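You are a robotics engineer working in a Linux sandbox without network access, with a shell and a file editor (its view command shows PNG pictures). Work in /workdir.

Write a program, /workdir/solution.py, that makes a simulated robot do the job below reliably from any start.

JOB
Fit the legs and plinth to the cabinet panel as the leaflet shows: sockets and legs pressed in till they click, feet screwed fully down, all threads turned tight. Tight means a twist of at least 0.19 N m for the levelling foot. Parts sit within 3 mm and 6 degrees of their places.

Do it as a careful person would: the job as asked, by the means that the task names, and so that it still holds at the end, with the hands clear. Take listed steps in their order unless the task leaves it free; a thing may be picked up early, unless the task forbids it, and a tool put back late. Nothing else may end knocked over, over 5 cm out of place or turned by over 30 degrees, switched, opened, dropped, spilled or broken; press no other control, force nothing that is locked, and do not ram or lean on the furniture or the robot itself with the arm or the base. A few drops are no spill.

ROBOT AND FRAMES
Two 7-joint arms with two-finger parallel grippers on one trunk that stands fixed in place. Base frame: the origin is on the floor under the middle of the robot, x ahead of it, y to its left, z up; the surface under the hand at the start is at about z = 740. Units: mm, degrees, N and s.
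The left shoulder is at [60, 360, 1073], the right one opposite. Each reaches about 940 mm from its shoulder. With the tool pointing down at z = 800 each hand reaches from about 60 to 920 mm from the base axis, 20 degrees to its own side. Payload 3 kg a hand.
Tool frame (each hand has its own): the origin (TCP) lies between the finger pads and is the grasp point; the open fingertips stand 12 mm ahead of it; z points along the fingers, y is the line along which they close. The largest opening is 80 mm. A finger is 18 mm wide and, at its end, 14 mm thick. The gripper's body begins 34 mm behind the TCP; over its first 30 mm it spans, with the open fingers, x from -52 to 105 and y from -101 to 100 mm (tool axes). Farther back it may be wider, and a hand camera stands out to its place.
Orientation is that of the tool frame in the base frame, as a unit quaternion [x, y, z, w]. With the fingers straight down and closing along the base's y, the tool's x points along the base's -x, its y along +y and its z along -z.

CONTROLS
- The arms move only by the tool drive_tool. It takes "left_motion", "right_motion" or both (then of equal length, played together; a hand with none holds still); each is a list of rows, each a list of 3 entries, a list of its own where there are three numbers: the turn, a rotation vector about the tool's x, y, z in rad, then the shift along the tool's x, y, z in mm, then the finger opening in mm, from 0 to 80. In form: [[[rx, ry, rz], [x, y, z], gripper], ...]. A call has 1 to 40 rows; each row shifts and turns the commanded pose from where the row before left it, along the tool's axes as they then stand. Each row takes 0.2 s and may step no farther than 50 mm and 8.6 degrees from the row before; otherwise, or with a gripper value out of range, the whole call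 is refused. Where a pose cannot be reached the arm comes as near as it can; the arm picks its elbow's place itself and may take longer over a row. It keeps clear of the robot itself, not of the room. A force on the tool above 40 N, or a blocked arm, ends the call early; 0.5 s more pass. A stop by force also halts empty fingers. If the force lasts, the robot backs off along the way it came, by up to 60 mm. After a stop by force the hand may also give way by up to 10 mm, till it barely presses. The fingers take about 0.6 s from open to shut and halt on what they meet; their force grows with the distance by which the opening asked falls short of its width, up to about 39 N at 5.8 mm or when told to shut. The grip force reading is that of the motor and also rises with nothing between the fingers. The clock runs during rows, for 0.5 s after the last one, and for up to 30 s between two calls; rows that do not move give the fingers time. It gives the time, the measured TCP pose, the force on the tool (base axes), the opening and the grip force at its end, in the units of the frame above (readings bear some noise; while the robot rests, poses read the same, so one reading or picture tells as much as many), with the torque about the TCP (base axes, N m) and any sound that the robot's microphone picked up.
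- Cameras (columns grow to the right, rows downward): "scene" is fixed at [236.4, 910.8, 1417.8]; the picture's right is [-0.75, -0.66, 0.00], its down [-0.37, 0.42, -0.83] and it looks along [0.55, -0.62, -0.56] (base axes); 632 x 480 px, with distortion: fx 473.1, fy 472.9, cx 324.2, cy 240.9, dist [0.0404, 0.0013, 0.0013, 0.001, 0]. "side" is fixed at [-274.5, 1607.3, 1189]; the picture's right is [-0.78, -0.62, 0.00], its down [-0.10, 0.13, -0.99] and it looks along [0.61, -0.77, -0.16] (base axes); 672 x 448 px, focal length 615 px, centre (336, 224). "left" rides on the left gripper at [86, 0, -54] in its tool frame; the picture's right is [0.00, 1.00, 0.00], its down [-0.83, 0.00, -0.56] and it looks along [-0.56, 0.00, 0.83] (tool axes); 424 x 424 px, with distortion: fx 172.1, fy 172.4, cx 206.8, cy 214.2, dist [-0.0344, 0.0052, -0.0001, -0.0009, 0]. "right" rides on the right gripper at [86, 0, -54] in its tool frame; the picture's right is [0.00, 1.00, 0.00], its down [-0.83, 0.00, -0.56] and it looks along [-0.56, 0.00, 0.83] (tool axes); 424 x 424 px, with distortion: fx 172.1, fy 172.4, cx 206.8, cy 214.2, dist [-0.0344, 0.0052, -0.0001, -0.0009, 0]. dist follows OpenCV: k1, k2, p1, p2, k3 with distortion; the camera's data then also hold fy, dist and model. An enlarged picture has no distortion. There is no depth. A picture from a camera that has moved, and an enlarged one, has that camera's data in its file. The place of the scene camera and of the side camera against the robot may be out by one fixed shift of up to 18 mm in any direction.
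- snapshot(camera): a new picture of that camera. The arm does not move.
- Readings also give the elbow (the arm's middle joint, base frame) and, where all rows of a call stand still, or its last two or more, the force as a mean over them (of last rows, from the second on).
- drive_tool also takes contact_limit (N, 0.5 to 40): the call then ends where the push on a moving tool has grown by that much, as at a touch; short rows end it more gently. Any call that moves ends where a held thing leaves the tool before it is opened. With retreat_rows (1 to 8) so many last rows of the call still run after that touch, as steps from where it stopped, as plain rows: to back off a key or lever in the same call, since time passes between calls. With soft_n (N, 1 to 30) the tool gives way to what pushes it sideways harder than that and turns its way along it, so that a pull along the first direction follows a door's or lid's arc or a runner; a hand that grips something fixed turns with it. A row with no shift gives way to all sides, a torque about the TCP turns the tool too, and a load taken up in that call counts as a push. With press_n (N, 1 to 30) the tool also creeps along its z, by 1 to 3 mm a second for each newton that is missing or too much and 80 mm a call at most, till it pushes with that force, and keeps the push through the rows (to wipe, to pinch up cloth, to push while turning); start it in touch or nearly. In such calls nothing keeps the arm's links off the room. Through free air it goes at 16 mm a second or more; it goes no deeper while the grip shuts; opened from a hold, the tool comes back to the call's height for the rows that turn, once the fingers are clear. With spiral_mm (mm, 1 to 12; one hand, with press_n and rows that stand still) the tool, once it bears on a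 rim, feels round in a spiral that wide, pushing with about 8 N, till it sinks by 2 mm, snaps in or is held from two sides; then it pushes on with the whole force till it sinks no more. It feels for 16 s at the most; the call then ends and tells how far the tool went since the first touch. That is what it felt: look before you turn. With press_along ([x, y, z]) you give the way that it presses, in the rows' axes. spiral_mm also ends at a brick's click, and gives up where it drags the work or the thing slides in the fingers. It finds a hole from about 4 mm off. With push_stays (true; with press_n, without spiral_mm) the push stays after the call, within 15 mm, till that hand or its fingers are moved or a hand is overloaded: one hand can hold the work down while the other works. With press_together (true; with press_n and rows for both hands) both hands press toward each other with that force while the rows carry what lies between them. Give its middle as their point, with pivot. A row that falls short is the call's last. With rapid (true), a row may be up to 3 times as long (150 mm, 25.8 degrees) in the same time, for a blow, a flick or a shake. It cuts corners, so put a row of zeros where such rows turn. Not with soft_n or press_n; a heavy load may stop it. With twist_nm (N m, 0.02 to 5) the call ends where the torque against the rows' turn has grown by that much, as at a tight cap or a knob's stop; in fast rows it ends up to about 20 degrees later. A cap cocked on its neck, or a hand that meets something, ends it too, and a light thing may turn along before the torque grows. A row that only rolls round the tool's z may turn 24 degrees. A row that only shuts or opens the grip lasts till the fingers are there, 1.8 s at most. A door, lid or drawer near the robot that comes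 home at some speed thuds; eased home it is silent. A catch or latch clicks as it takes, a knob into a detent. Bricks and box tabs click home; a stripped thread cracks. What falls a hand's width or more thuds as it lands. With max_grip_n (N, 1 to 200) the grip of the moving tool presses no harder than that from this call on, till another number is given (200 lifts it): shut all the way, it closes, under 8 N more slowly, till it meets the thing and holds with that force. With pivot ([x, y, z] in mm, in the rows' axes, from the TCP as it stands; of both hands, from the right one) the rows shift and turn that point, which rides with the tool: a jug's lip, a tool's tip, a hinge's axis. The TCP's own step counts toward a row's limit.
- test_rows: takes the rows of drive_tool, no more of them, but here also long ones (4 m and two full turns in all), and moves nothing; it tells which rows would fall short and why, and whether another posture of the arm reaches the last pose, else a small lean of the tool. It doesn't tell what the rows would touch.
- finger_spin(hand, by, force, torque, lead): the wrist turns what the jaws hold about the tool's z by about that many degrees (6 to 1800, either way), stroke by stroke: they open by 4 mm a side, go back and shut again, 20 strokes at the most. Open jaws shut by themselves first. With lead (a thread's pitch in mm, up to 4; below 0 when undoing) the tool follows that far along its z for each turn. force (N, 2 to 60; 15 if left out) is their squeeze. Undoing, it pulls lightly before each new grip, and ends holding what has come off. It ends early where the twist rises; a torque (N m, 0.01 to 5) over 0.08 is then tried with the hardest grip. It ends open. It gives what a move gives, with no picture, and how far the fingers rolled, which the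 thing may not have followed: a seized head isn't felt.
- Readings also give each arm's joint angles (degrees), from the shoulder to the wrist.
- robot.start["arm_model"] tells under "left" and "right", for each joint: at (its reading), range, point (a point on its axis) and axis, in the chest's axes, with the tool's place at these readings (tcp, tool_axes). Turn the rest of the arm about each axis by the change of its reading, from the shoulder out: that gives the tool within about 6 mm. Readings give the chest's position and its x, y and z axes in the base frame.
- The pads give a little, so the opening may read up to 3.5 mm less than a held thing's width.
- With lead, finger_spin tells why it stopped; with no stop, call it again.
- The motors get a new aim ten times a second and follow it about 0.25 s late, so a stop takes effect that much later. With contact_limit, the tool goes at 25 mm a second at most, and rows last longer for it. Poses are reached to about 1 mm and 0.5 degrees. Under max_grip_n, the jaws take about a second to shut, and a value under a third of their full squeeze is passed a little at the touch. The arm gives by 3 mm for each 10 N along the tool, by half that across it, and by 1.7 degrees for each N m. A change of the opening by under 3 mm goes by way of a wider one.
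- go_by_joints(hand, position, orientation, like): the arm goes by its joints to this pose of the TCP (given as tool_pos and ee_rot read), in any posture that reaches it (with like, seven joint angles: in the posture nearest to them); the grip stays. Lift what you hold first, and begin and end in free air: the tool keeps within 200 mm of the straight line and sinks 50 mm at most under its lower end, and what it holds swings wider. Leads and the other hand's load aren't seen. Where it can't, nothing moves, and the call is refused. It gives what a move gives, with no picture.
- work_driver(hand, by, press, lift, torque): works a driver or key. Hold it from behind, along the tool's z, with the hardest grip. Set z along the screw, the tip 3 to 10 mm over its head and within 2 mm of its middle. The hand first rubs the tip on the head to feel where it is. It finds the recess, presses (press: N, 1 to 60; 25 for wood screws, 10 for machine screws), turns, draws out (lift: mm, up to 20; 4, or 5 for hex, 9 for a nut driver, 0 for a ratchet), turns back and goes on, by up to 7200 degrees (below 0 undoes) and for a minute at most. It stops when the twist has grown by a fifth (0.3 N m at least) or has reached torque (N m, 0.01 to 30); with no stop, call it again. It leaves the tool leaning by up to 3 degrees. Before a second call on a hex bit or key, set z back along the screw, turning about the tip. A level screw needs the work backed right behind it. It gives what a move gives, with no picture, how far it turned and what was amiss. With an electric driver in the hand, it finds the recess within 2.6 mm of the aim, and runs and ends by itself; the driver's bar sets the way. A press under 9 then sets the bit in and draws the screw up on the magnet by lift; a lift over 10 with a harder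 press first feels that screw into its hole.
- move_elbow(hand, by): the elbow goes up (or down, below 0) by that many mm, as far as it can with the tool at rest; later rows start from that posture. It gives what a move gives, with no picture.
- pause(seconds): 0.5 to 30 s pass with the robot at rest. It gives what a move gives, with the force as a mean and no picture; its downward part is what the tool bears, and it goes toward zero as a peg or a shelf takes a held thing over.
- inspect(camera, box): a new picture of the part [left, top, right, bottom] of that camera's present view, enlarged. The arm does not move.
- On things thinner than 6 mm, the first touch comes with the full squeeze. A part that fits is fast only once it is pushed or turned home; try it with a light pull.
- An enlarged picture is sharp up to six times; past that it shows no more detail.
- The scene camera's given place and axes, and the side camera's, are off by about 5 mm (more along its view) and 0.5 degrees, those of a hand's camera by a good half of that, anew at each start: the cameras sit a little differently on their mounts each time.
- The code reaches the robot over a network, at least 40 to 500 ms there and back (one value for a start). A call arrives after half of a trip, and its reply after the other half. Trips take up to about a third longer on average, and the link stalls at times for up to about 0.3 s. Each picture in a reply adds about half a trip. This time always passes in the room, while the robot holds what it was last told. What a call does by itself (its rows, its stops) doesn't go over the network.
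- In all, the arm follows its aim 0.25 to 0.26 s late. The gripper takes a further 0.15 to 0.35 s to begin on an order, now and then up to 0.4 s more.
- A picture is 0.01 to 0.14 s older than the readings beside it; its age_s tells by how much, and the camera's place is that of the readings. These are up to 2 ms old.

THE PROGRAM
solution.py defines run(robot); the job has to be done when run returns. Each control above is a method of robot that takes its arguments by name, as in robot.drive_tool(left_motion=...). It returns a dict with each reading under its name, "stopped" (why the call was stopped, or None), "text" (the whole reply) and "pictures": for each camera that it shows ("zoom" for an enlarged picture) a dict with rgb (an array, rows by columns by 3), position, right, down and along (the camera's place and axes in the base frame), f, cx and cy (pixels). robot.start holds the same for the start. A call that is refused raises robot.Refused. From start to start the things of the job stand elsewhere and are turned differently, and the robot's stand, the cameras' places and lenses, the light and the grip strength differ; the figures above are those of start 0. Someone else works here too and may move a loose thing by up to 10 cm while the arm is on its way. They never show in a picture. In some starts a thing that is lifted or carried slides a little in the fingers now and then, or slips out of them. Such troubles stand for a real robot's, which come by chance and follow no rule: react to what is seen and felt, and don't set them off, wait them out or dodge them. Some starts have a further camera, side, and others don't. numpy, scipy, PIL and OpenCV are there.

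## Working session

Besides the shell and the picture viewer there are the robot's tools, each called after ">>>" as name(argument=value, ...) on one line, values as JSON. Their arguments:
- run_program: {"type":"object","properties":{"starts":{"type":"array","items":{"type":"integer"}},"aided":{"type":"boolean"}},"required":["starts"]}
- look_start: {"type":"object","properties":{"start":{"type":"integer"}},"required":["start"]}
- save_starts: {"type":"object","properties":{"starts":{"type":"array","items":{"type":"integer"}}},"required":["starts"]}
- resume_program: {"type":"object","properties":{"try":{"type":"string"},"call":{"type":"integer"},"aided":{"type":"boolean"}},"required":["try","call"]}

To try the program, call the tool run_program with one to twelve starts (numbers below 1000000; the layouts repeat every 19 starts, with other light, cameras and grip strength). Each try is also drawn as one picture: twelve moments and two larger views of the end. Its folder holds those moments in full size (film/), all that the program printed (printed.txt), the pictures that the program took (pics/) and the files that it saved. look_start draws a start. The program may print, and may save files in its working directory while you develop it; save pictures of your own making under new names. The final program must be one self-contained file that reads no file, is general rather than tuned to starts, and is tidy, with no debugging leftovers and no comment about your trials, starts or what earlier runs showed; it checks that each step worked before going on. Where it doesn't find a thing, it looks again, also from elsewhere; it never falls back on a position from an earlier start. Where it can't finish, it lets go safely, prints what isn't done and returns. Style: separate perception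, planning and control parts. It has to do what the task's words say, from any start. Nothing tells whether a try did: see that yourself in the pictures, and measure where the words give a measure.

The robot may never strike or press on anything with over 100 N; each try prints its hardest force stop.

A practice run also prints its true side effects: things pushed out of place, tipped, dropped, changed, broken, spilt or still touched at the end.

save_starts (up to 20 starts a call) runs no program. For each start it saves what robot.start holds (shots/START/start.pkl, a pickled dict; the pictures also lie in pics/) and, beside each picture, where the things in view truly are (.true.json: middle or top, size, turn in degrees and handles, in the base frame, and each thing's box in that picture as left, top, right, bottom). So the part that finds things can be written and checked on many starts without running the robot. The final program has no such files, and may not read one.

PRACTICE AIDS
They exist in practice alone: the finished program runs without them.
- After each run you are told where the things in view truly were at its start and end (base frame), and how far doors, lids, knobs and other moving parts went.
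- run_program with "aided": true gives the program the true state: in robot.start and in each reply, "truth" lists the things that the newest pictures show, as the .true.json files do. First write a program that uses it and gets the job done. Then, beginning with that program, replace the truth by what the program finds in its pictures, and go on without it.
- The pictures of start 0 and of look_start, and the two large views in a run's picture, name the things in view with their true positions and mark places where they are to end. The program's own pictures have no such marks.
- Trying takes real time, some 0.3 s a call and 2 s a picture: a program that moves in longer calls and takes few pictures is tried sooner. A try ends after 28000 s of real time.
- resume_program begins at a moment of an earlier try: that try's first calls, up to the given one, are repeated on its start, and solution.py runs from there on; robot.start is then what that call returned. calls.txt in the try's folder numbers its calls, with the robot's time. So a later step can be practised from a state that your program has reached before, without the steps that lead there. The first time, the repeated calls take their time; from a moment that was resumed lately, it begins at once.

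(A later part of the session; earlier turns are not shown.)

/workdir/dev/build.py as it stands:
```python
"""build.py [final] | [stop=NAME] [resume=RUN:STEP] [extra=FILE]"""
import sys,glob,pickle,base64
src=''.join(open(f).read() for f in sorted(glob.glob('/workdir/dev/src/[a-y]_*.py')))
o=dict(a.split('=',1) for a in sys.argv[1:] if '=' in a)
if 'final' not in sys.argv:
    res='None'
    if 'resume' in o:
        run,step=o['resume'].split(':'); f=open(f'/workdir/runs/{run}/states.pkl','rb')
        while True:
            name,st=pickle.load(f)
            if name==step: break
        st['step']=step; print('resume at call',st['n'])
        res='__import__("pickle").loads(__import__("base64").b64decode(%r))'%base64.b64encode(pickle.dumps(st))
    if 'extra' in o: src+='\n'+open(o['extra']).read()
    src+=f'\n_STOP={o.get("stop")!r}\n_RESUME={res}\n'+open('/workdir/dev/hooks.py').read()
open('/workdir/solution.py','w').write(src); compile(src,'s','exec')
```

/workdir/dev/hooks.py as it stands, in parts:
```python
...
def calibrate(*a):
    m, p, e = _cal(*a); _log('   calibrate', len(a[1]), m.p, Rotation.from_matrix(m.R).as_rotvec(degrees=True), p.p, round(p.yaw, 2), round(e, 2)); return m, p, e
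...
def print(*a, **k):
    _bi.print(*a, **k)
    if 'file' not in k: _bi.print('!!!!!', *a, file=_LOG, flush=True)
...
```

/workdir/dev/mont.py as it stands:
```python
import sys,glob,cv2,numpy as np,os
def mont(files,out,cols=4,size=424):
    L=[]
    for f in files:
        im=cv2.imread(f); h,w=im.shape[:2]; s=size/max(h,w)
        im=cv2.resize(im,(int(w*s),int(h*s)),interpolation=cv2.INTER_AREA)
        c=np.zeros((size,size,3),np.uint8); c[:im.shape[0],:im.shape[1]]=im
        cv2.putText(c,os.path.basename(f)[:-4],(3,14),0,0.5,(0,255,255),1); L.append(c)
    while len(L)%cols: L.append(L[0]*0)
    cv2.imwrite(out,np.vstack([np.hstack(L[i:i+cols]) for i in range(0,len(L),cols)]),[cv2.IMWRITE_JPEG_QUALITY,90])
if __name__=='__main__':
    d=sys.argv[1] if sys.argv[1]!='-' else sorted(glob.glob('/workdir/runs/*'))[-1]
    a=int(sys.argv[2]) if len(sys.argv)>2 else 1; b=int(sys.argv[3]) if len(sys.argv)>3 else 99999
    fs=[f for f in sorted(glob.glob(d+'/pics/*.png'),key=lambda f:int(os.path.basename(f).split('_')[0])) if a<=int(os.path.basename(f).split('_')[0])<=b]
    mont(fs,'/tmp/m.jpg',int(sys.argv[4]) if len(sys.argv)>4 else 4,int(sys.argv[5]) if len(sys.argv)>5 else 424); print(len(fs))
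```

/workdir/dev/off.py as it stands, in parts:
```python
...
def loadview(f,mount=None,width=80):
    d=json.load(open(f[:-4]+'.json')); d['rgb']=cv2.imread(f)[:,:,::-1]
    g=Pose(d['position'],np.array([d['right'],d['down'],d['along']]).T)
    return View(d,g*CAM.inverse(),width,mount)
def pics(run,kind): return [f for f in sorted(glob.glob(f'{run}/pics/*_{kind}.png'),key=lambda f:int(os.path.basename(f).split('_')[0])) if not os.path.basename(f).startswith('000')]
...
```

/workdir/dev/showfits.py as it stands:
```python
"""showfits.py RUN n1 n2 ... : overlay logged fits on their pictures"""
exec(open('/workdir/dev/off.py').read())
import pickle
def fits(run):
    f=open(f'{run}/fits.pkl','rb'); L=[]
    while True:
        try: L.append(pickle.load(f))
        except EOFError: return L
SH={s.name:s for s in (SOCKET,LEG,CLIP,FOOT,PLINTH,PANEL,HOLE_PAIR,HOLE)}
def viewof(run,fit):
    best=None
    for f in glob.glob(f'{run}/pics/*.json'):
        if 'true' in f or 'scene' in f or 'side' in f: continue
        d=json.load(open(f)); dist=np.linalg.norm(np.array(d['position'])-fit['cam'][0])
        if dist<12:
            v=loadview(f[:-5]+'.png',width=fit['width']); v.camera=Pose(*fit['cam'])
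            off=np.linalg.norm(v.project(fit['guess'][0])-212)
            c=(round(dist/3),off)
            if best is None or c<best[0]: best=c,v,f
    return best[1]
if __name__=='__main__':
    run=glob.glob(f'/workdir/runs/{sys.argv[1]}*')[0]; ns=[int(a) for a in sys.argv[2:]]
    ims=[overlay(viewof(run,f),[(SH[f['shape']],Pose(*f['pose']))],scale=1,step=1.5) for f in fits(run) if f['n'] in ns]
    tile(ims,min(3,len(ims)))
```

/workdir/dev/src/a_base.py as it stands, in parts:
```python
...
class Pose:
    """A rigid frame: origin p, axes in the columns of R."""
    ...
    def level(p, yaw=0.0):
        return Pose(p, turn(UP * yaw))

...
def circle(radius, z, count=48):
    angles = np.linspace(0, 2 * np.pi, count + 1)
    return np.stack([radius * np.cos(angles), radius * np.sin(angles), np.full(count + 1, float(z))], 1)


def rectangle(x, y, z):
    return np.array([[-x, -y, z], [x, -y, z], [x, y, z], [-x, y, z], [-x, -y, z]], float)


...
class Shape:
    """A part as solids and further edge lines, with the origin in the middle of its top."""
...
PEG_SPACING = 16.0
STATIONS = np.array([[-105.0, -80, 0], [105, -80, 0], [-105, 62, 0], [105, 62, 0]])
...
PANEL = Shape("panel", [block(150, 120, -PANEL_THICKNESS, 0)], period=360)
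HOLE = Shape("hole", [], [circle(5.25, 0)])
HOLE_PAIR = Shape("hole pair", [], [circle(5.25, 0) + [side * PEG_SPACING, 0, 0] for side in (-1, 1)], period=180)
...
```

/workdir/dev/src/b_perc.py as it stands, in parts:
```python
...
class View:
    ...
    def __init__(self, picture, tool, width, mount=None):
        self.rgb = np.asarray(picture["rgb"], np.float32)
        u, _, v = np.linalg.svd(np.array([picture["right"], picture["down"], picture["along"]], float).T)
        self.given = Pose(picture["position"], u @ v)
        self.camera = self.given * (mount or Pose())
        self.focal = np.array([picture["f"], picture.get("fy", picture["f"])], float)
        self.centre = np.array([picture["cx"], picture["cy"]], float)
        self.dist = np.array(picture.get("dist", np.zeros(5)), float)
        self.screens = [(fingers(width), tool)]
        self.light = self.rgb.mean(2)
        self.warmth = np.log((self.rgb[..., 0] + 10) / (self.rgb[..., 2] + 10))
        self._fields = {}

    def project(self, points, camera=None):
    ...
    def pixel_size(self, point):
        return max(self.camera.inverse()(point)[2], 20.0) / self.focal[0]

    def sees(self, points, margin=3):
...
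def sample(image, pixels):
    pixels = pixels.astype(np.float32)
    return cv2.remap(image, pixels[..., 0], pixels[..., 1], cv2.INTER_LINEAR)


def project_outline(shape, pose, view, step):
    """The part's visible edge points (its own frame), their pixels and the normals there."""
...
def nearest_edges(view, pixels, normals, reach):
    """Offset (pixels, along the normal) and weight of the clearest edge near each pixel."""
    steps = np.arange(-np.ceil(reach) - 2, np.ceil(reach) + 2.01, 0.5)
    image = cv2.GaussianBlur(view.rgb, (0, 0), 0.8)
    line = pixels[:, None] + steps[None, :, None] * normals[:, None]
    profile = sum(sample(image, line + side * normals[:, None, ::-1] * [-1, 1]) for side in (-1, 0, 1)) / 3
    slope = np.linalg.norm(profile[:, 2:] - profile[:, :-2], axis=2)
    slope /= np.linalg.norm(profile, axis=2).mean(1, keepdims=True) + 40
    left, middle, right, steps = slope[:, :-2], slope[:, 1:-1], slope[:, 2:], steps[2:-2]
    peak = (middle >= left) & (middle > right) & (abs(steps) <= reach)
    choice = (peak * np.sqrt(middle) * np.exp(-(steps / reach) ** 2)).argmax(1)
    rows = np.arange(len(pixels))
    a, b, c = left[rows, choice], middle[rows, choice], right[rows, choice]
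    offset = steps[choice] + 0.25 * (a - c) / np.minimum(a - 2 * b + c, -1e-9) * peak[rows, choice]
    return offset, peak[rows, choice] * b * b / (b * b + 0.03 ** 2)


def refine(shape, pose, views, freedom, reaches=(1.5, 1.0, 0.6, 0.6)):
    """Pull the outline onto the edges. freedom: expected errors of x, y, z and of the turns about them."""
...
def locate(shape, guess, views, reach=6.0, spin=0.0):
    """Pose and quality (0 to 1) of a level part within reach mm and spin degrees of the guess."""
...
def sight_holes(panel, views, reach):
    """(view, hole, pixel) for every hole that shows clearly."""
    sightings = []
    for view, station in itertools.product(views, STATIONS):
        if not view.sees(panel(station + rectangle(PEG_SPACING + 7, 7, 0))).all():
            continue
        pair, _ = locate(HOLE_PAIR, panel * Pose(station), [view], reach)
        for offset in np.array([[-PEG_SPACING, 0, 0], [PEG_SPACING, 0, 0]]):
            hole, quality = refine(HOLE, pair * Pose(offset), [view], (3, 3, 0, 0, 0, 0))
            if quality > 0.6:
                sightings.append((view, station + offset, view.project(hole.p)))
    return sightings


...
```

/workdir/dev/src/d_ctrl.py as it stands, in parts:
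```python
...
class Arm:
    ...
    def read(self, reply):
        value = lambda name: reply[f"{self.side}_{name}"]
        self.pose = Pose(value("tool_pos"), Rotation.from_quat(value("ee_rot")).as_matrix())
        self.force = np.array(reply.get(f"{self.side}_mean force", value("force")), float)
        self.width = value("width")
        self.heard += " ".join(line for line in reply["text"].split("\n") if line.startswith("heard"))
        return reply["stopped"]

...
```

View /tmp/m.jpg

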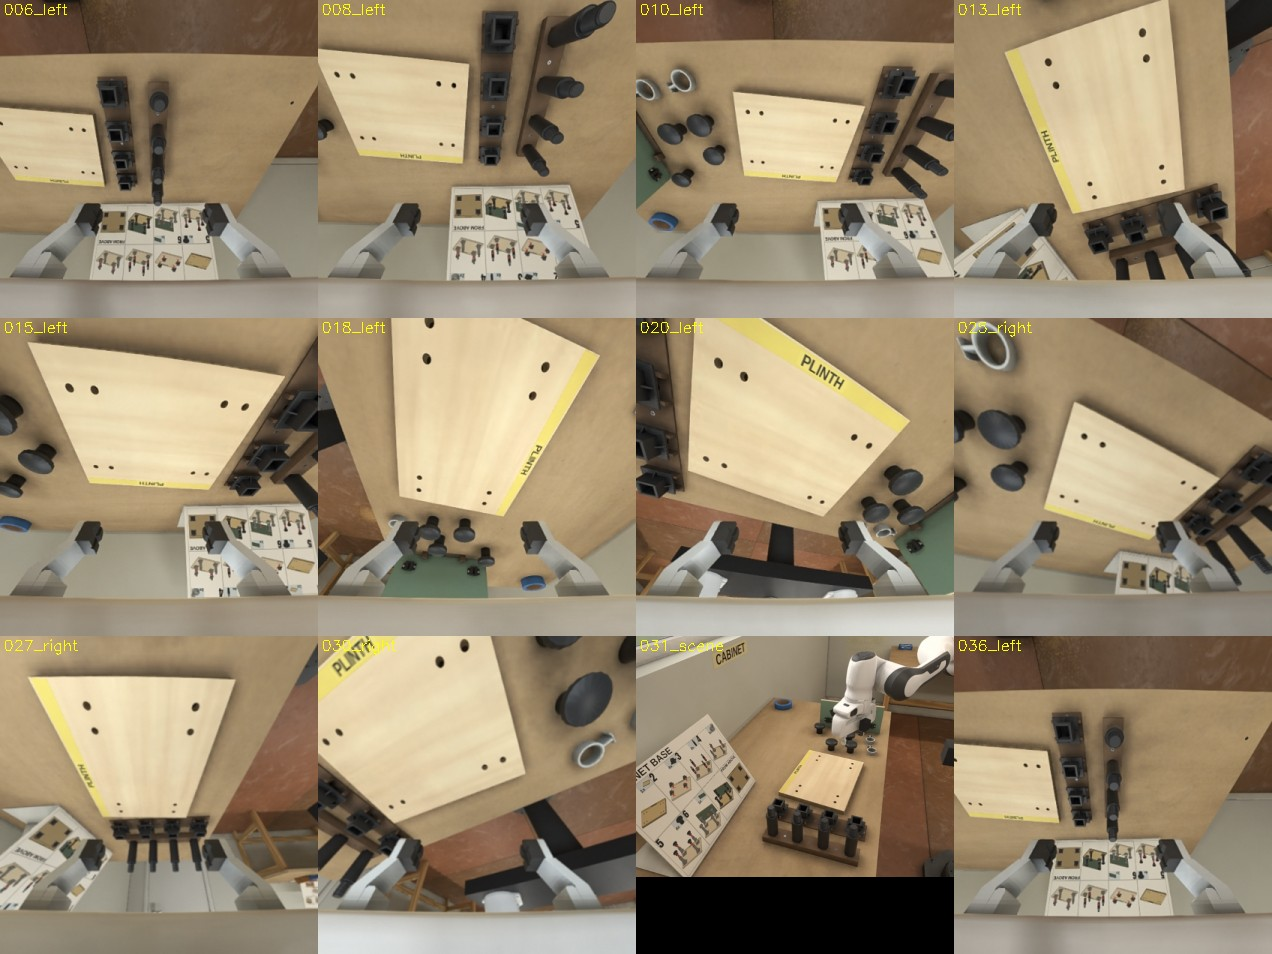

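```bash
cd /workdir && cat > /tmp/t.py <<'E'
exec(open('/workdir/dev/off.py').read())
for run,kind,sl,P in (('runs/015_start3','left',slice(4,8),(760.1,213.9,-96.1)),('runs/015_start3','right',slice(1,4),(760.1,213.9,-96.1)),('runs/015_start7','left',slice(4,8),(788,216,-100))):
    views=[loadview(f) for f in pics(run,kind)[sl]]; panel=Pose.level((*P[:2],758),P[2])
    for r in (4.75,5.0,5.25):
      H=Shape('h',[],[circle(r,0)]); out=[]
      for view in views:
        for station in STATIONS:
            if not view.sees(panel(station + rectangle(PEG_SPACING + 7, 7, 0))).all(): continue
            pair,q=locate(HOLE_PAIR,panel*Pose(station),[view],14)
            out+=[refine(H,pair*Pose((o,0,0)),[view],(3,3,0,0,0,0))[1] for o in (-16,16)]
      print(kind,r,np.round(out,2))
E
python /tmp/t.py; python dev/mont.py runs/015_start7 12 21 4 318
```

```text
left 4.75 [0.98 0.96 0.85 0.84 0.87 0.94 0.9  0.87 0.93 0.88 0.76 0.73 0.95 0.92 0.92 0.89 0.92 0.94 0.72 0.8  0.88 0.86 0.97 0.98 0.92 0.94 0.62 0.79 0.97 0.98]
left 5.0 [0.89 0.84 0.98 0.98 0.72 0.82 0.98 0.98 0.95 0.98 0.97 0.98 0.85 0.83 0.8  0.76 0.81 0.82 0.97 0.97 0.75 0.72 0.92 0.91 0.79 0.82 0.91 0.98 0.94 0.91]
left 5.25 [0.73 0.66 0.83 0.79 0.58 0.62 0.78 0.77 0.75 0.79 0.83 0.85 0.76 0.7  0.7  0.63 0.68 0.69 0.81 0.82 0.6  0.62 0.74 0.69 0.64 0.68 0.87 0.79 0.71 0.7 ]
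right 4.75 [0.74 0.7  0.87 0.89 0.81 0.79 0.86 0.93 0.97 0.97 0.89 0.9  0.97 0.96 0.81 0.83 0.92 0.89]
right 5.0 [0.61 0.57 0.65 0.62 0.69 0.62 0.82 0.82 0.75 0.82 0.82 0.79 0.8  0.92 0.67 0.67 0.66 0.69]
right 5.25 [0.55 0.47 0.47 0.48 0.57 0.55 0.77 0.72 0.57 0.54 0.78 0.71 0.55 0.6  0.57 0.53 0.53 0.52]
left 4.75 [0.87 0.85 0.99 0.97 0.83 0.84 0.98 0.95 0.95 0.98 0.98 0.96 0.85 0.84 0.87 0.88 0.89 0.82 0.93 0.96 0.79 0.84 0.94 0.91 0.77 0.7  0.86 0.93 0.91 0.89]
left 5.0 [0.69 0.66 0.84 0.91 0.64 0.65 0.82 0.88 0.83 0.84 0.85 0.87 0.72 0.68 0.71 0.72 0.75 0.68 0.9  0.85 0.65 0.69 0.76 0.75 0.66 0.56 0.96 0.91 0.67 0.72]
left 5.25 [0.53 0.5  0.57 0.6  0.48 0.52 0.57 0.6  0.58 0.58 0.56 0.58 0.6  0.59 0.63 0.58 0.58 0.53 0.61 0.62 0.49 0.56 0.55 0.54 0.54 0.45 0.6  0.59 0.51 0.54]
5
```

View /tmp/m.jpg

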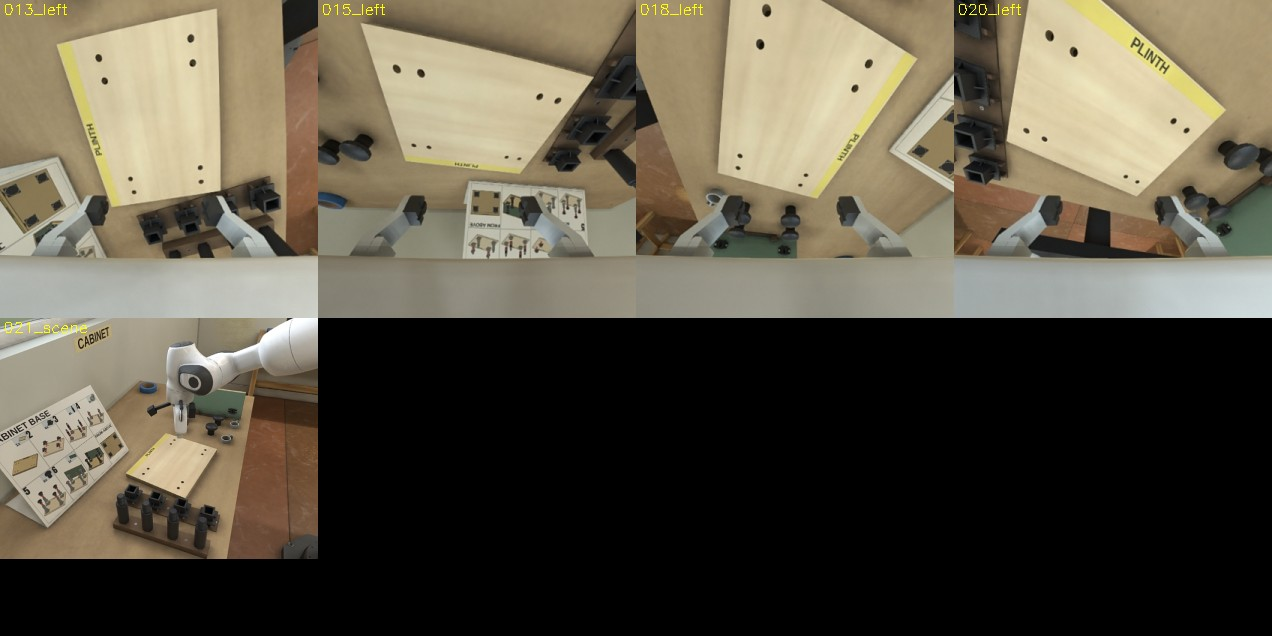

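```bash
cd /workdir && cat > /tmp/t.py <<'E'
__name__='x'
exec(open('/workdir/dev/showfits.py').read())
def rad(view,hole):
    o=[]
    for r in (4.9,):
        H=Shape('h',[],[circle(r,0)]); p,_=refine(H,hole,[view],(3,3,0,0,0,0))
        pts,px,nr=project_outline(H,p,view,1.0); off,w=nearest_edges(view,px,nr,1.5/view.pixel_size(p.p))
        d=((view.project(p(pts*1.02))-px)*nr).sum(1)/(0.02*r)
        return r+np.median(off/d)
run='runs/013_start0'; F=fits(run)
for g in (1,1.5,2.2):
  res=[]
  for run,kind,sl,P in (('runs/015_start3','left',slice(4,8),(760.1,213.9,-96.1)),('runs/015_start3','right',slice(1,4),(760.1,213.9,-96.1)),('runs/015_start7','left',slice(4,8),(788,216,-100))):
    views=[loadview(f) for f in pics(run,kind)[sl]]; panel=Pose.level((*P[:2],758),P[2]); out=[]
    for view in views:
        view.rgb=255*(view.rgb/255)**g
        for station in STATIONS:
            if not view.sees(panel(station + rectangle(PEG_SPACING + 7, 7, 0))).all(): continue
            pair,q=locate(HOLE_PAIR,panel*Pose(station),[view],14)
            out+=[rad(view,pair*Pose((o,0,0))) for o in (-16,16)]
    res.append((np.mean(out).round(2),np.std(out).round(2)))
  z=[]
  for f in F:
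    if f['shape']=='hole pair':
        v=viewof('runs/013_start0',f); v.rgb=255*(v.rgb/255)**g; z+=[rad(v,Pose(*f['pose'])*Pose((o,0,0))) for o in (-16,16)]
  print(g,np.array(res).ravel(),np.round(z,2))
E
python /tmp/t.py
```

```text
1 [4.77 0.21 4.55 0.25 4.54 0.24] [5.23 5.21 5.22 5.21 5.2  5.22]
1.5 [4.91 0.16 4.79 0.2  4.69 0.19] [5.24 5.24 5.25 5.23 5.22 5.21]
2.2 [5.08 0.12 5.05 0.16 4.87 0.14] [5.26 5.25 5.26 5.25 5.24 5.24]
```

```bash
cd /workdir && cat > /tmp/t.py <<'E'
__name__='x'
exec(open('/workdir/dev/showfits.py').read())
old=nearest_edges
def mk(g,c,k):
  def nearest_edges(view, pixels, normals, reach):
    steps = np.arange(-np.ceil(reach) - 2, np.ceil(reach) + 2.01, 0.5)
    image = cv2.GaussianBlur(255*(view.rgb/255)**g, (0, 0), 0.8)
    line = pixels[:, None] + steps[None, :, None] * normals[:, None]
    profile = sum(sample(image, line + side * normals[:, None, ::-1] * [-1, 1]) for side in (-1, 0, 1)) / 3
    slope = np.linalg.norm(profile[:, 2:] - profile[:, :-2], axis=2)
    slope /= np.linalg.norm(profile, axis=2).mean(1, keepdims=True) + c
    left, middle, right, steps = slope[:, :-2], slope[:, 1:-1], slope[:, 2:], steps[2:-2]
    peak = (middle >= left) & (middle > right) & (abs(steps) <= reach)
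    choice = (peak * np.sqrt(middle) * np.exp(-(steps / reach) ** 2)).argmax(1)
    rows = np.arange(len(pixels))
    a, b, c_ = left[rows, choice], middle[rows, choice], right[rows, choice]
    offset = steps[choice] + 0.25 * (a - c_) / np.minimum(a - 2 * b + c_, -1e-9) * peak[rows, choice]
    return offset, peak[rows, choice] * b * b / (b * b + k ** 2)
  return nearest_edges
run='runs/013_start0'; F=fits(run); V=[viewof(run,f) for f in F]
for f,v in zip(F,V):
    o=[]
    for fn in (old,mk(2.2,6,0.06)):
        nearest_edges=fn
        p,q=refine(SH[f['shape']],Pose(*f['pose']),[v],(1.5,1.5,0.6,1,1,2)); o+=[(p.p-f['pose'][0]).round(1),round(p.tilt,1),round(q,2)]
    print(f['n'],f['shape'],*o)
E
python /tmp/t.py
```

```text
73 socket [ 0.1  0.1 -0.1] 0.6 0.68 [0.1 0.  0.1] 0.5 0.68
80 socket [ 0.1 -0.  -0.1] 0.1 0.67 [ 0.1 -0.  -0.1] 0.1 0.62
81 hole pair [ 0.1 -0.   0. ] 0.1 0.98 [ 0.  -0.   0.1] 0.2 0.97
108 socket [-0.   0.3 -0. ] 0.6 0.72 [ 0.   0.3 -0.1] 0.5 0.69
115 socket [ 0.1  0.  -0.1] 0.4 0.68 [ 0.  -0.  -0.1] 0.4 0.63
116 hole pair [ 0.1 -0.1  0. ] 0.1 0.98 [ 0.  -0.1  0.1] 0.2 0.97
139 socket [0.  0.2 0.1] 0.6 0.7 [0.  0.1 0.1] 0.5 0.68
146 socket [ 0.4  0.  -0.2] 2.7 0.69 [ 0.3  0.  -0.1] 2.6 0.61
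147 hole pair [ 0.  -0.1  0. ] 0.1 0.96 [ 0.  -0.1  0.1] 0.2 0.99
166 leg [-0. -0.  0.] 0.0 0.54 [-0.1 -0.   0. ] 0.0 0.53
173 leg [ 0.4  0.  -0.2] 0.9 0.72 [ 0.4  0.  -0.2] 1.0 0.72
174 socket [-0.5 -0.1  1. ] 0.7 0.58 [-0.5 -0.1  1.2] 0.6 0.55
185 leg [-0.1  0.   0.2] 0.0 0.5 [-0.1  0.   0.1] 0.1 0.48
192 leg [ 0.4  0.  -0.2] 0.5 0.73 [ 0.3  0.  -0.2] 0.6 0.69
193 socket [-0.4 -0.   1.1] 0.5 0.58 [-0.5 -0.   1.2] 0.4 0.54
204 leg [ 0.   0.1 -0.1] 0.1 0.5 [ 0.   0.1 -0.1] 0.1 0.48
211 leg [-0.2 -0.   0.1] 0.7 0.74 [-0.2 -0.   0.1] 0.8 0.73
212 socket [-0.1 -0.   0.3] 0.2 0.61 [-0.1 -0.   0.4] 0.4 0.59
223 leg [ 0.   0.1 -0. ] 0.1 0.52 [-0.1  0.1  0. ] 0.1 0.5
230 leg [ 0.  0. -0.] 0.7 0.67 [-0.1  0.   0.2] 0.7 0.67
231 socket [-0.1 -0.   0.6] 0.8 0.47 [-0.1 -0.   0.6] 0.8 0.46
241 clip [-0.4  0.4  0.7] 0.5 0.54 [-0.3  0.3  0.6] 0.5 0.54
248 clip [-0.2  0.2  0.2] 0.5 0.53 [-0.2  0.2  0.2] 0.4 0.52
249 leg [-0.1 -0.1  0.3] 0.4 0.66 [-0.1 -0.1  0.3] 0.4 0.66
260 plinth [-0.5 -0.  -0.2] 0.4 0.8 [-0.3 -0.  -0.5] 0.4 0.75
```

```bash
cd /workdir && cat > dev/ed.py <<'E'
def sub(p,a,b):
    s=open(p).read(); assert s.count(a)==1,(p,a,s.count(a)); open(p,'w').write(s.replace(a,b))
def between(p,a,b,new):
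    s=open(p).read(); i=s.index(a); j=s.index(b,i) if b else len(s); open(p,'w').write(s[:i]+new+s[j:])
A,B,C,D,E=[f'/workdir/dev/src/{n}.py' for n in 'a_base b_perc c_plan d_ctrl e_job'.split()]
H='/workdir/dev/hooks.py'
E
python - <<'E'
exec(open('dev/ed.py').read())
sub(B,"    image = cv2.GaussianBlur(view.rgb, (0, 0), 0.8)\n","")
sub(B,"sample(image, line + side","sample(view.linear, line + side")
sub(B,"keepdims=True) + 40","keepdims=True) + 0.025")
sub(B,"0.03 ** 2)","0.05 ** 2)")
sub(B,"        self.light = self.rgb.mean(2)\n","        self.light = self.rgb.mean(2)\n        self.linear = cv2.GaussianBlur((self.rgb / 255) ** 2.2, (0, 0), 0.8)\n")
sub(B,"if quality > 0.6:","if quality > 0.4:")
sub(A,'HOLE = Shape("hole", [], [circle(5.25, 0)])','HOLE = Shape("hole", [], [circle(5.05, 0)])')
E
cat > /tmp/t.py <<'E'
exec(open('/workdir/dev/off.py').read())
for run,kind,sl,P in (('runs/015_start3','left',slice(4,8),(760.1,213.9,-96.1)),('runs/015_start3','right',slice(1,4),(760.1,213.9,-96.1)),('runs/015_start7','left',slice(4,8),(788,216,-100)),('runs/012_start0','left',slice(4,8),(765,187,-80)),('runs/012_start0','right',slice(1,4),(765,187,-80))):
    views=[loadview(f) for f in pics(run,kind)[sl]]; panel=Pose.level((*P[:2],758),P[2])
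    for reach in (14,3):
        S=sight_holes(panel,views,reach); m,panel,e=calibrate(panel,S,20 if kind=='left' else .2)
        for v in views: v.camera=v.given*m
    print(len(S),m.p,Rotation.from_matrix(m.R).as_rotvec(degrees=True),panel.p,round(panel.yaw,2),round(e,2))
E
python /tmp/t.py; python dev/build.py
```

```text
30 [ 2.59 -2.64  2.83] [-0.1  -0.07  0.29] [760.09 213.87 757.51] -95.99 0.21
18 [ 1.5  -2.91 -0.53] [-0.01  0.2  -0.07] [759.45 213.7  758.01] -95.74 0.14
30 [ 0.1   0.43 -5.96] [-0.2   0.31 -0.51] [787.54 215.98 757.72] -99.7 0.12
32 [-1.66 -1.29  2.51] [-0.1  -0.09  0.4 ] [764.98 187.13 757.41] -80.77 0.14
20 [ 2.7  -1.17 -0.82] [-0.09  0.31 -0.  ] [765.26 187.33 758.  ] -80.27 0.17
```

>>> run_program(starts=[3,7], aided=true)

```text
start 3: the program ran to its end; ended at 574 s after 260 calls; force stops 0; side effects: unit foot2 is still touched; picture: runs/016_start3/film.png
truly, at the start (base frame, mm): cabinet bottom panel middle [760.0, 213.0, 749.0], turned -96.0 degrees; plinth clip middle [606.0, -37.0, 749.0], turned -70.0 degrees; plinth clip middle [620.0, -128.0, 749.0], turned -82.0 degrees; cabinet plinth middle [732.0, -207.0, 816.0], turned -90.0 degrees; leg socket middle [611.0, 430.0, 767.0], turned -90.0 degrees; leg tube middle [613.0, 530.0, 806.0], turned -90.0 degrees; levelling foot middle [694.0, -13.0, 762.0], turned -105.0 degrees; leg socket middle [695.0, 430.0, 767.0], turned -90.0 degrees; leg tube middle [689.0, 530.0, 806.0], turned -90.0 degrees; levelling foot middle [714.0, -95.0, 762.0], turned -85.0 degrees; leg socket middle [779.0, 430.0, 767.0], turned -90.0 degrees; leg tube middle [765.0, 530.0, 806.0], turned -90.0 degrees; levelling foot middle [779.0, -7.0, 762.0], turned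 -112.0 degrees; leg socket middle [863.0, 430.0, 767.0], turned -90.0 degrees; leg tube middle [841.0, 530.0, 806.0], turned -90.0 degrees; levelling foot middle [866.0, -140.0, 762.0], turned -73.0 degrees
truly, at the end (base frame, mm): cabinet bottom panel middle [699.0, 208.0, 749.0], turned -174.0 degrees; plinth clip middle [606.0, -37.0, 749.0], turned -70.0 degrees; plinth clip middle [620.0, -128.0, 749.0], turned -82.0 degrees; cabinet plinth middle [732.0, -207.0, 816.0], turned -90.0 degrees; leg socket middle [586.0, 277.0, 767.0], turned 6.0 degrees; leg tube middle [810.0, 157.0, 830.0], turned -84.0 degrees; levelling foot middle [694.0, -13.0, 762.0], turned -105.0 degrees; leg socket middle [795.0, 299.0, 768.0], turned -174.0 degrees; leg tube middle [689.0, 530.0, 806.0], turned -90.0 degrees; levelling foot middle [714.0, -95.0, 762.0], turned -85.0 degrees; leg socket middle [810.0, 157.0, 768.0], turned -174.0 degrees; leg tube middle [765.0, 530.0, 806.0], turned -90.0 degrees; levelling foot middle [414.0, -520.0, 1063.0], turned -139.0 degrees; leg socket middle [601.0, 136.0, 767.0], turned -174.0 degrees; leg tube middle [841.0, 530.0, 806.0], turned -90.0 degrees; levelling foot middle [866.0, -140.0, 762.0], turned -73.0 degrees
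moving the panel: there is no free spot for the foot
leg 3: the fingers did not close on the leg
leg 3: the fingers did not close on the leg
leg 3: the leg stands 1.9 mm too high
", line 1338, in press_home
    raise Failure(f"the {shape.name} stands {excess:.1f} mm too high")
<run_path>.Failure: the leg stands 1.9 mm too high

start 7: the program ran to its end; ended at 1247 s after 467 calls; force stops 0; side effects: none; picture: runs/016_start7/film.png
truly, at the start (base frame, mm): cabinet bottom panel middle [788.0, 216.0, 749.0], turned -100.0 degrees; plinth clip middle [619.0, -12.0, 749.0], turned -119.0 degrees; plinth clip middle [602.0, -142.0, 749.0], turned -104.0 degrees; cabinet plinth middle [732.0, -207.0, 816.0], turned -90.0 degrees; leg socket middle [611.0, 430.0, 767.0], turned -90.0 degrees; leg tube middle [613.0, 530.0, 806.0], turned -90.0 degrees; levelling foot middle [695.0, -40.0, 762.0], turned -90.0 degrees; leg socket middle [695.0, 430.0, 767.0], turned -90.0 degrees; leg tube middle [689.0, 530.0, 806.0], turned -90.0 degrees; levelling foot middle [680.0, -131.0, 762.0], turned -97.0 degrees; leg socket middle [779.0, 430.0, 767.0], turned -90.0 degrees; leg tube middle [765.0, 530.0, 806.0], turned -90.0 degrees; levelling foot middle [827.0, -29.0, 762.0], turned -85.0 degrees; leg socket middle [863.0, 430.0, 767.0], turned -90.0 degrees; leg tube middle [841.0, 530.0, 806.0], turned -90.0 degrees; levelling foot middle [841.0, -113.0, 762.0], turned -86.0 degrees
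truly, at the end (base frame, mm): cabinet bottom panel middle [697.0, 202.0, 749.0], turned -179.0 degrees; plinth clip middle [803.0, 135.0, 797.0], turned -89.0 degrees; plinth clip middle [593.0, 131.0, 797.0], turned -88.0 degrees; cabinet plinth middle [700.0, 101.0, 828.0], turned -89.0 degrees; leg socket middle [591.0, 280.0, 768.0], turned 1.0 degrees; leg tube middle [803.0, 142.0, 830.0], turned -89.0 degrees; levelling foot middle [804.0, 142.0, 885.0], turned -37.0 degrees; leg socket middle [801.0, 284.0, 768.0], turned -179.0 degrees; leg tube middle [801.0, 284.0, 830.0], turned -89.0 degrees; levelling foot middle [801.0, 284.0, 886.0], turned -59.0 degrees; leg socket middle [803.0, 142.0, 768.0], turned -179.0 degrees; leg tube middle [593.0, 139.0, 830.0], turned -89.0 degrees; levelling foot middle [593.0, 139.0, 885.0], turned -47.0 degrees; leg socket middle [593.0, 138.0, 768.0], turned -179.0 degrees; leg tube middle [591.0, 280.0, 830.0], turned -89.0 degrees; levelling foot middle [591.0, 280.0, 885.0], turned -34.0 degrees
foot 2: the foot is not where it was expected
```

```bash
cd /workdir; L=runs/016_start7/log.txt; grep -n '=====\|!!!!!\|spin\|stock\|TRUTH\|END' $L | cut -c1-260; sed -n '/===== the plinth/,$p' $L | cut -c1-170
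```

```text
1:===== finding the parts call 2 clock 0 cpu 1
22:   stock socket[611 431 788]y0 socket[695 430 788]y0 socket[779 430 788]y0 socket[862 429 788]y0 leg[841 530 868]y0 leg[689 530 868]y0 leg[765 530 868]y0 leg[613 530 868]y0 clip[624  -5 758]y-120 clip[ 604 -134  758]y-104 foot[694 -41 784]y0 foot[ 680 -132 
23:===== the first socket call 30 clock 65.8 cpu 50
53:===== moving the panel call 59 clock 150.0 cpu 52
65:===== socket 1 call 71 clock 180.0 cpu 55
97:===== socket 2 call 102 clock 234.1 cpu 56
103:===== socket 3 call 107 clock 243.9 cpu 56
134:===== socket 4 call 137 clock 293.1 cpu 58
163:===== leg 3 call 165 clock 339.3 cpu 59
183:===== leg 1 call 184 clock 373.4 cpu 60
206:===== leg 4 call 206 clock 412.9 cpu 61
226:===== leg 2 call 225 clock 446.0 cpu 62
247:===== clip 3 call 245 clock 480.8 cpu 64
268:===== clip 4 call 265 clock 519.6 cpu 66
304:===== foot 3 call 300 clock 599.5 cpu 70
320:   spin the twist at the wrist rose to the torque asked for ['fingers rolled: 1072.0', 'strokes: 8'] [805.1, 143.9, 902.3]
327:===== foot 1 call 322 clock 714.5 cpu 72
343:   spin the twist at the wrist rose to the torque asked for ['fingers rolled: 1052.0', 'strokes: 8'] [799.3, 284.6, 902.4]
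350:===== foot 4 call 344 clock 826.4 cpu 73
381:   spin the twist at the wrist rose to the torque asked for ['fingers rolled: 1066.0', 'strokes: 8'] [593.3, 137.8, 902.1]
388:===== foot 2 call 381 clock 975.5 cpu 76
406:!!!!! foot 2: the foot is not where it was expected
407:   TRUTH panel[697, 202, 749]y-179t0 clip[804, 134, 797]y-89t0 clip[594, 130, 797]y-87t0 plinth[732, -357, 810]y-90t0 socket[590, 280, 768]y1t0 tube[803, 142, 830]y-88t0 foot[804, 142, 885]y-37t0 socket[801, 284, 768]y-179t0 tube[801, 284, 830]y-89t0 foot[
419:   stock foot[ 631 -125  784]y0 plinth[ 728 -357  882]y-0
436:   spin the twist at the wrist rose to the torque asked for ['fingers rolled: 1066.0', 'strokes: 8'] [590.5, 279.3, 902.3]
443:===== the plinth call 438 clock 1182.5 cpu 99
469:   TRUTH panel[697, 202, 749]y-179t0 clip[803, 135, 797]y-89t0 clip[593, 131, 797]y-88t0 plinth[700, 101, 828]y-89t0 socket[591, 280, 768]y1t0 tube[803, 142, 830]y-89t0 foot[804, 142, 885]y-37t0 socket[801, 284, 768]y-179t0 tube[801, 284, 830]y-89t0 foot[8
473:END call 467 clock 1246.4 cpu 103
===== the plinth call 438 clock 1182.5 cpu 99
 439 l n27 [802.5 114.9 977.6] y91 l10.0 e[ 0.1 -0.2  0.6] a0.2 F[0.6 0.3 0. ] w0.1 
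 440   locate clip [802.83 142.47 805.85] d[-0.03  0.62  0.  ] yaw-88.7 dang0.6 tilt0.0 q0.48 est-true [-0.98  0.47 -0.15] yaw 0.3 truetilt 0
 441 l n6 [593.2 111.8 977.6] y91 l10.0 e[ 0.6 -0.1 -0.2] a0.1 F[-0.1  0.8  0.1] w0.1 
 442   locate clip [592.62 138.76 805.85] d[-0.26 -0.25  0.  ] yaw-86.7 dang2.5 tilt0.0 q0.46 est-true [-0.93 -0.23 -0.15] yaw 0.3 truetilt 0
 443 l n17 [ 430.  560. 1080.] y-0 l0.0 e[-1.4 -0.1 -0.7] a0.4 F[-0.3 -0.6  0.2] w0.1 
 444 r n14 [ 728.5 -357.4  930.2] y-0 l0.0 e[ 1.3  1.3 -0.3] a0.3 F[ 0.3 -0.5 -0.3] w49.7 
 445   locate plinth [ 732.21 -360.32  882.18] d[ 3.72 -2.92  0.  ] yaw-0.5 dang0.0 tilt0.0 q0.54 est-true [ 0.23 -0.32  2.18] yaw -0.5 truetilt 0
 446 r n3 [ 728.5 -360.3  910.2] y-0 l0.0 e[ 1.5  1.5 -0.3] a0.3 F[ 0.2 -0.1 -0.3] w49.7 
 447 r n3 [ 728.5 -360.3  899.2] y-0 l0.0 e[ 1.8  1.5 -0.6] a0.3 F[ 0.5 -0.1 -0.8] w49.7 
 448 r n7 [ 728.5 -360.3  866.2] y-0 l0.0 e[ 0.5  0.3 -0.2] a0.3 F[-1.1  0.   0.2] w49.7 6 
 449 r n2 [ 728.5 -360.3  866.2] y-0 l0.0 e[ 0.4  0.4 -1. ] a0.3 F[ 0.2 -0.2  0.2] w11.8 
 450 r n4 [ 728.5 -360.3  901.2] y-0 l0.0 e[0.9 0.3 0.2] a0.4 F[ 0.2  0.4 -3.5] w11.8 
 451 r n19 [700.4  62.7 911.7] y1 l0.0 e[ 0.6 -0.1 -1.4] a0.3 F[-0.6 -0.3 -3.9] w11.8 
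 452 l n16 [ 696.1  282.2 1064.1] y-89 l30.0 e[-0.6  1.   0.3] a0.2 F[ 0.2  0.8 -0.2] w0.1 
   watch [703.33  62.62 924.86] [ 2.93  0.06 -1.62] [ 0.   -0.08  0.  ] est-true [-0.36 -0.24 -0.13] yaw 0.1 truetilt 0
 454 r n3 [697.2  77.6 913.3] y1 l0.1 e[ 0.3  0.6 -1.4] a0.3 F[-0.5  0.5 -3. ] w11.8 
 455 r n2 [697.1  87.6 913.3] y1 l0.1 e[ 0.3 -0.5 -0.2] a0.3 F[-0.1  0.  -3.8] w11.8 
 456 r n2 [697.   92.6 913.3] y1 l0.1 e[-0.1  0.1 -0.5] a0.5 F[-0.4  0.7 -3.2] w11.8 
   watch [699.24  92.7  927.43] [-0.01  0.01  0.07] [ 0.   -0.44 -0.  ] est-true [-0.02 -0.16 -0.56] yaw -0.4 truetilt 0
 458 r n2 [696.8  98.6 911.2] y1 l0.5 e[-0.2 -0.3  0.3] a0.2 F[ 0.5 -1.1 -3.6] w11.8 
   watch [698.9   98.41 925.72] [-0.19  0.   -0.39] [-0.   -0.08 -0.  ] est-true [-0.99  0.13 -0.3 ] yaw 0.0 truetilt 0
 460 r n20 [696.8  98.6 881.2] y1 l0.5 e[0.1 0.2 2.2] a0.4 F[-1.6 -2.7  0. ] w11.8 6 
   watch [699.06  98.94 897.95] [-0.11  0.    0.33] [-0.   -0.09 -0.  ] est-true [-0.58  0.52 -0.06] yaw 0.0 truetilt 0
 462 r n2 [696.8  98.6 881.2] y1 l0.5 e[-0.1  0.1  2.3] a0.3 F[-0.2 -0.3 -0.3] w30.0 
 463 r n5 [697.2  98.6 931.2] y1 l0.5 e[ 0.3  0.  -0.7] a0.3 F[ 0.5  0.4 -1. ] w30.0 
   TRUTH panel[697, 202, 749]y-179t0 clip[803, 135, 797]y-89t0 clip[593, 131, 797]y-88t0 plinth[700, 101, 828]y-89t0 socket[591, 280, 768]y1t0 tube[803, 142, 830]y-89t0 f
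 465 r n6 [ 697.2   98.6 1000. ] y1 l0.5 e[ 0.3 -0.4 -0.1] a0.3 F[-0.9  0.6  0.2] w30.0 
 466 l n16 [ 430.  560. 1080.] y-0 l0.0 e[-1.8  0.  -0.5] a0.4 F[0.2 0.7 0.6] w0.1 
 467 r n19 [ 420. -520. 1080.] y-0 l0.0 e[-0.8  1.7  2. ] a0.3 F[ 0.  -0.3 -0.3] w30.0 
END call 467 clock 1246.4 cpu 103
```

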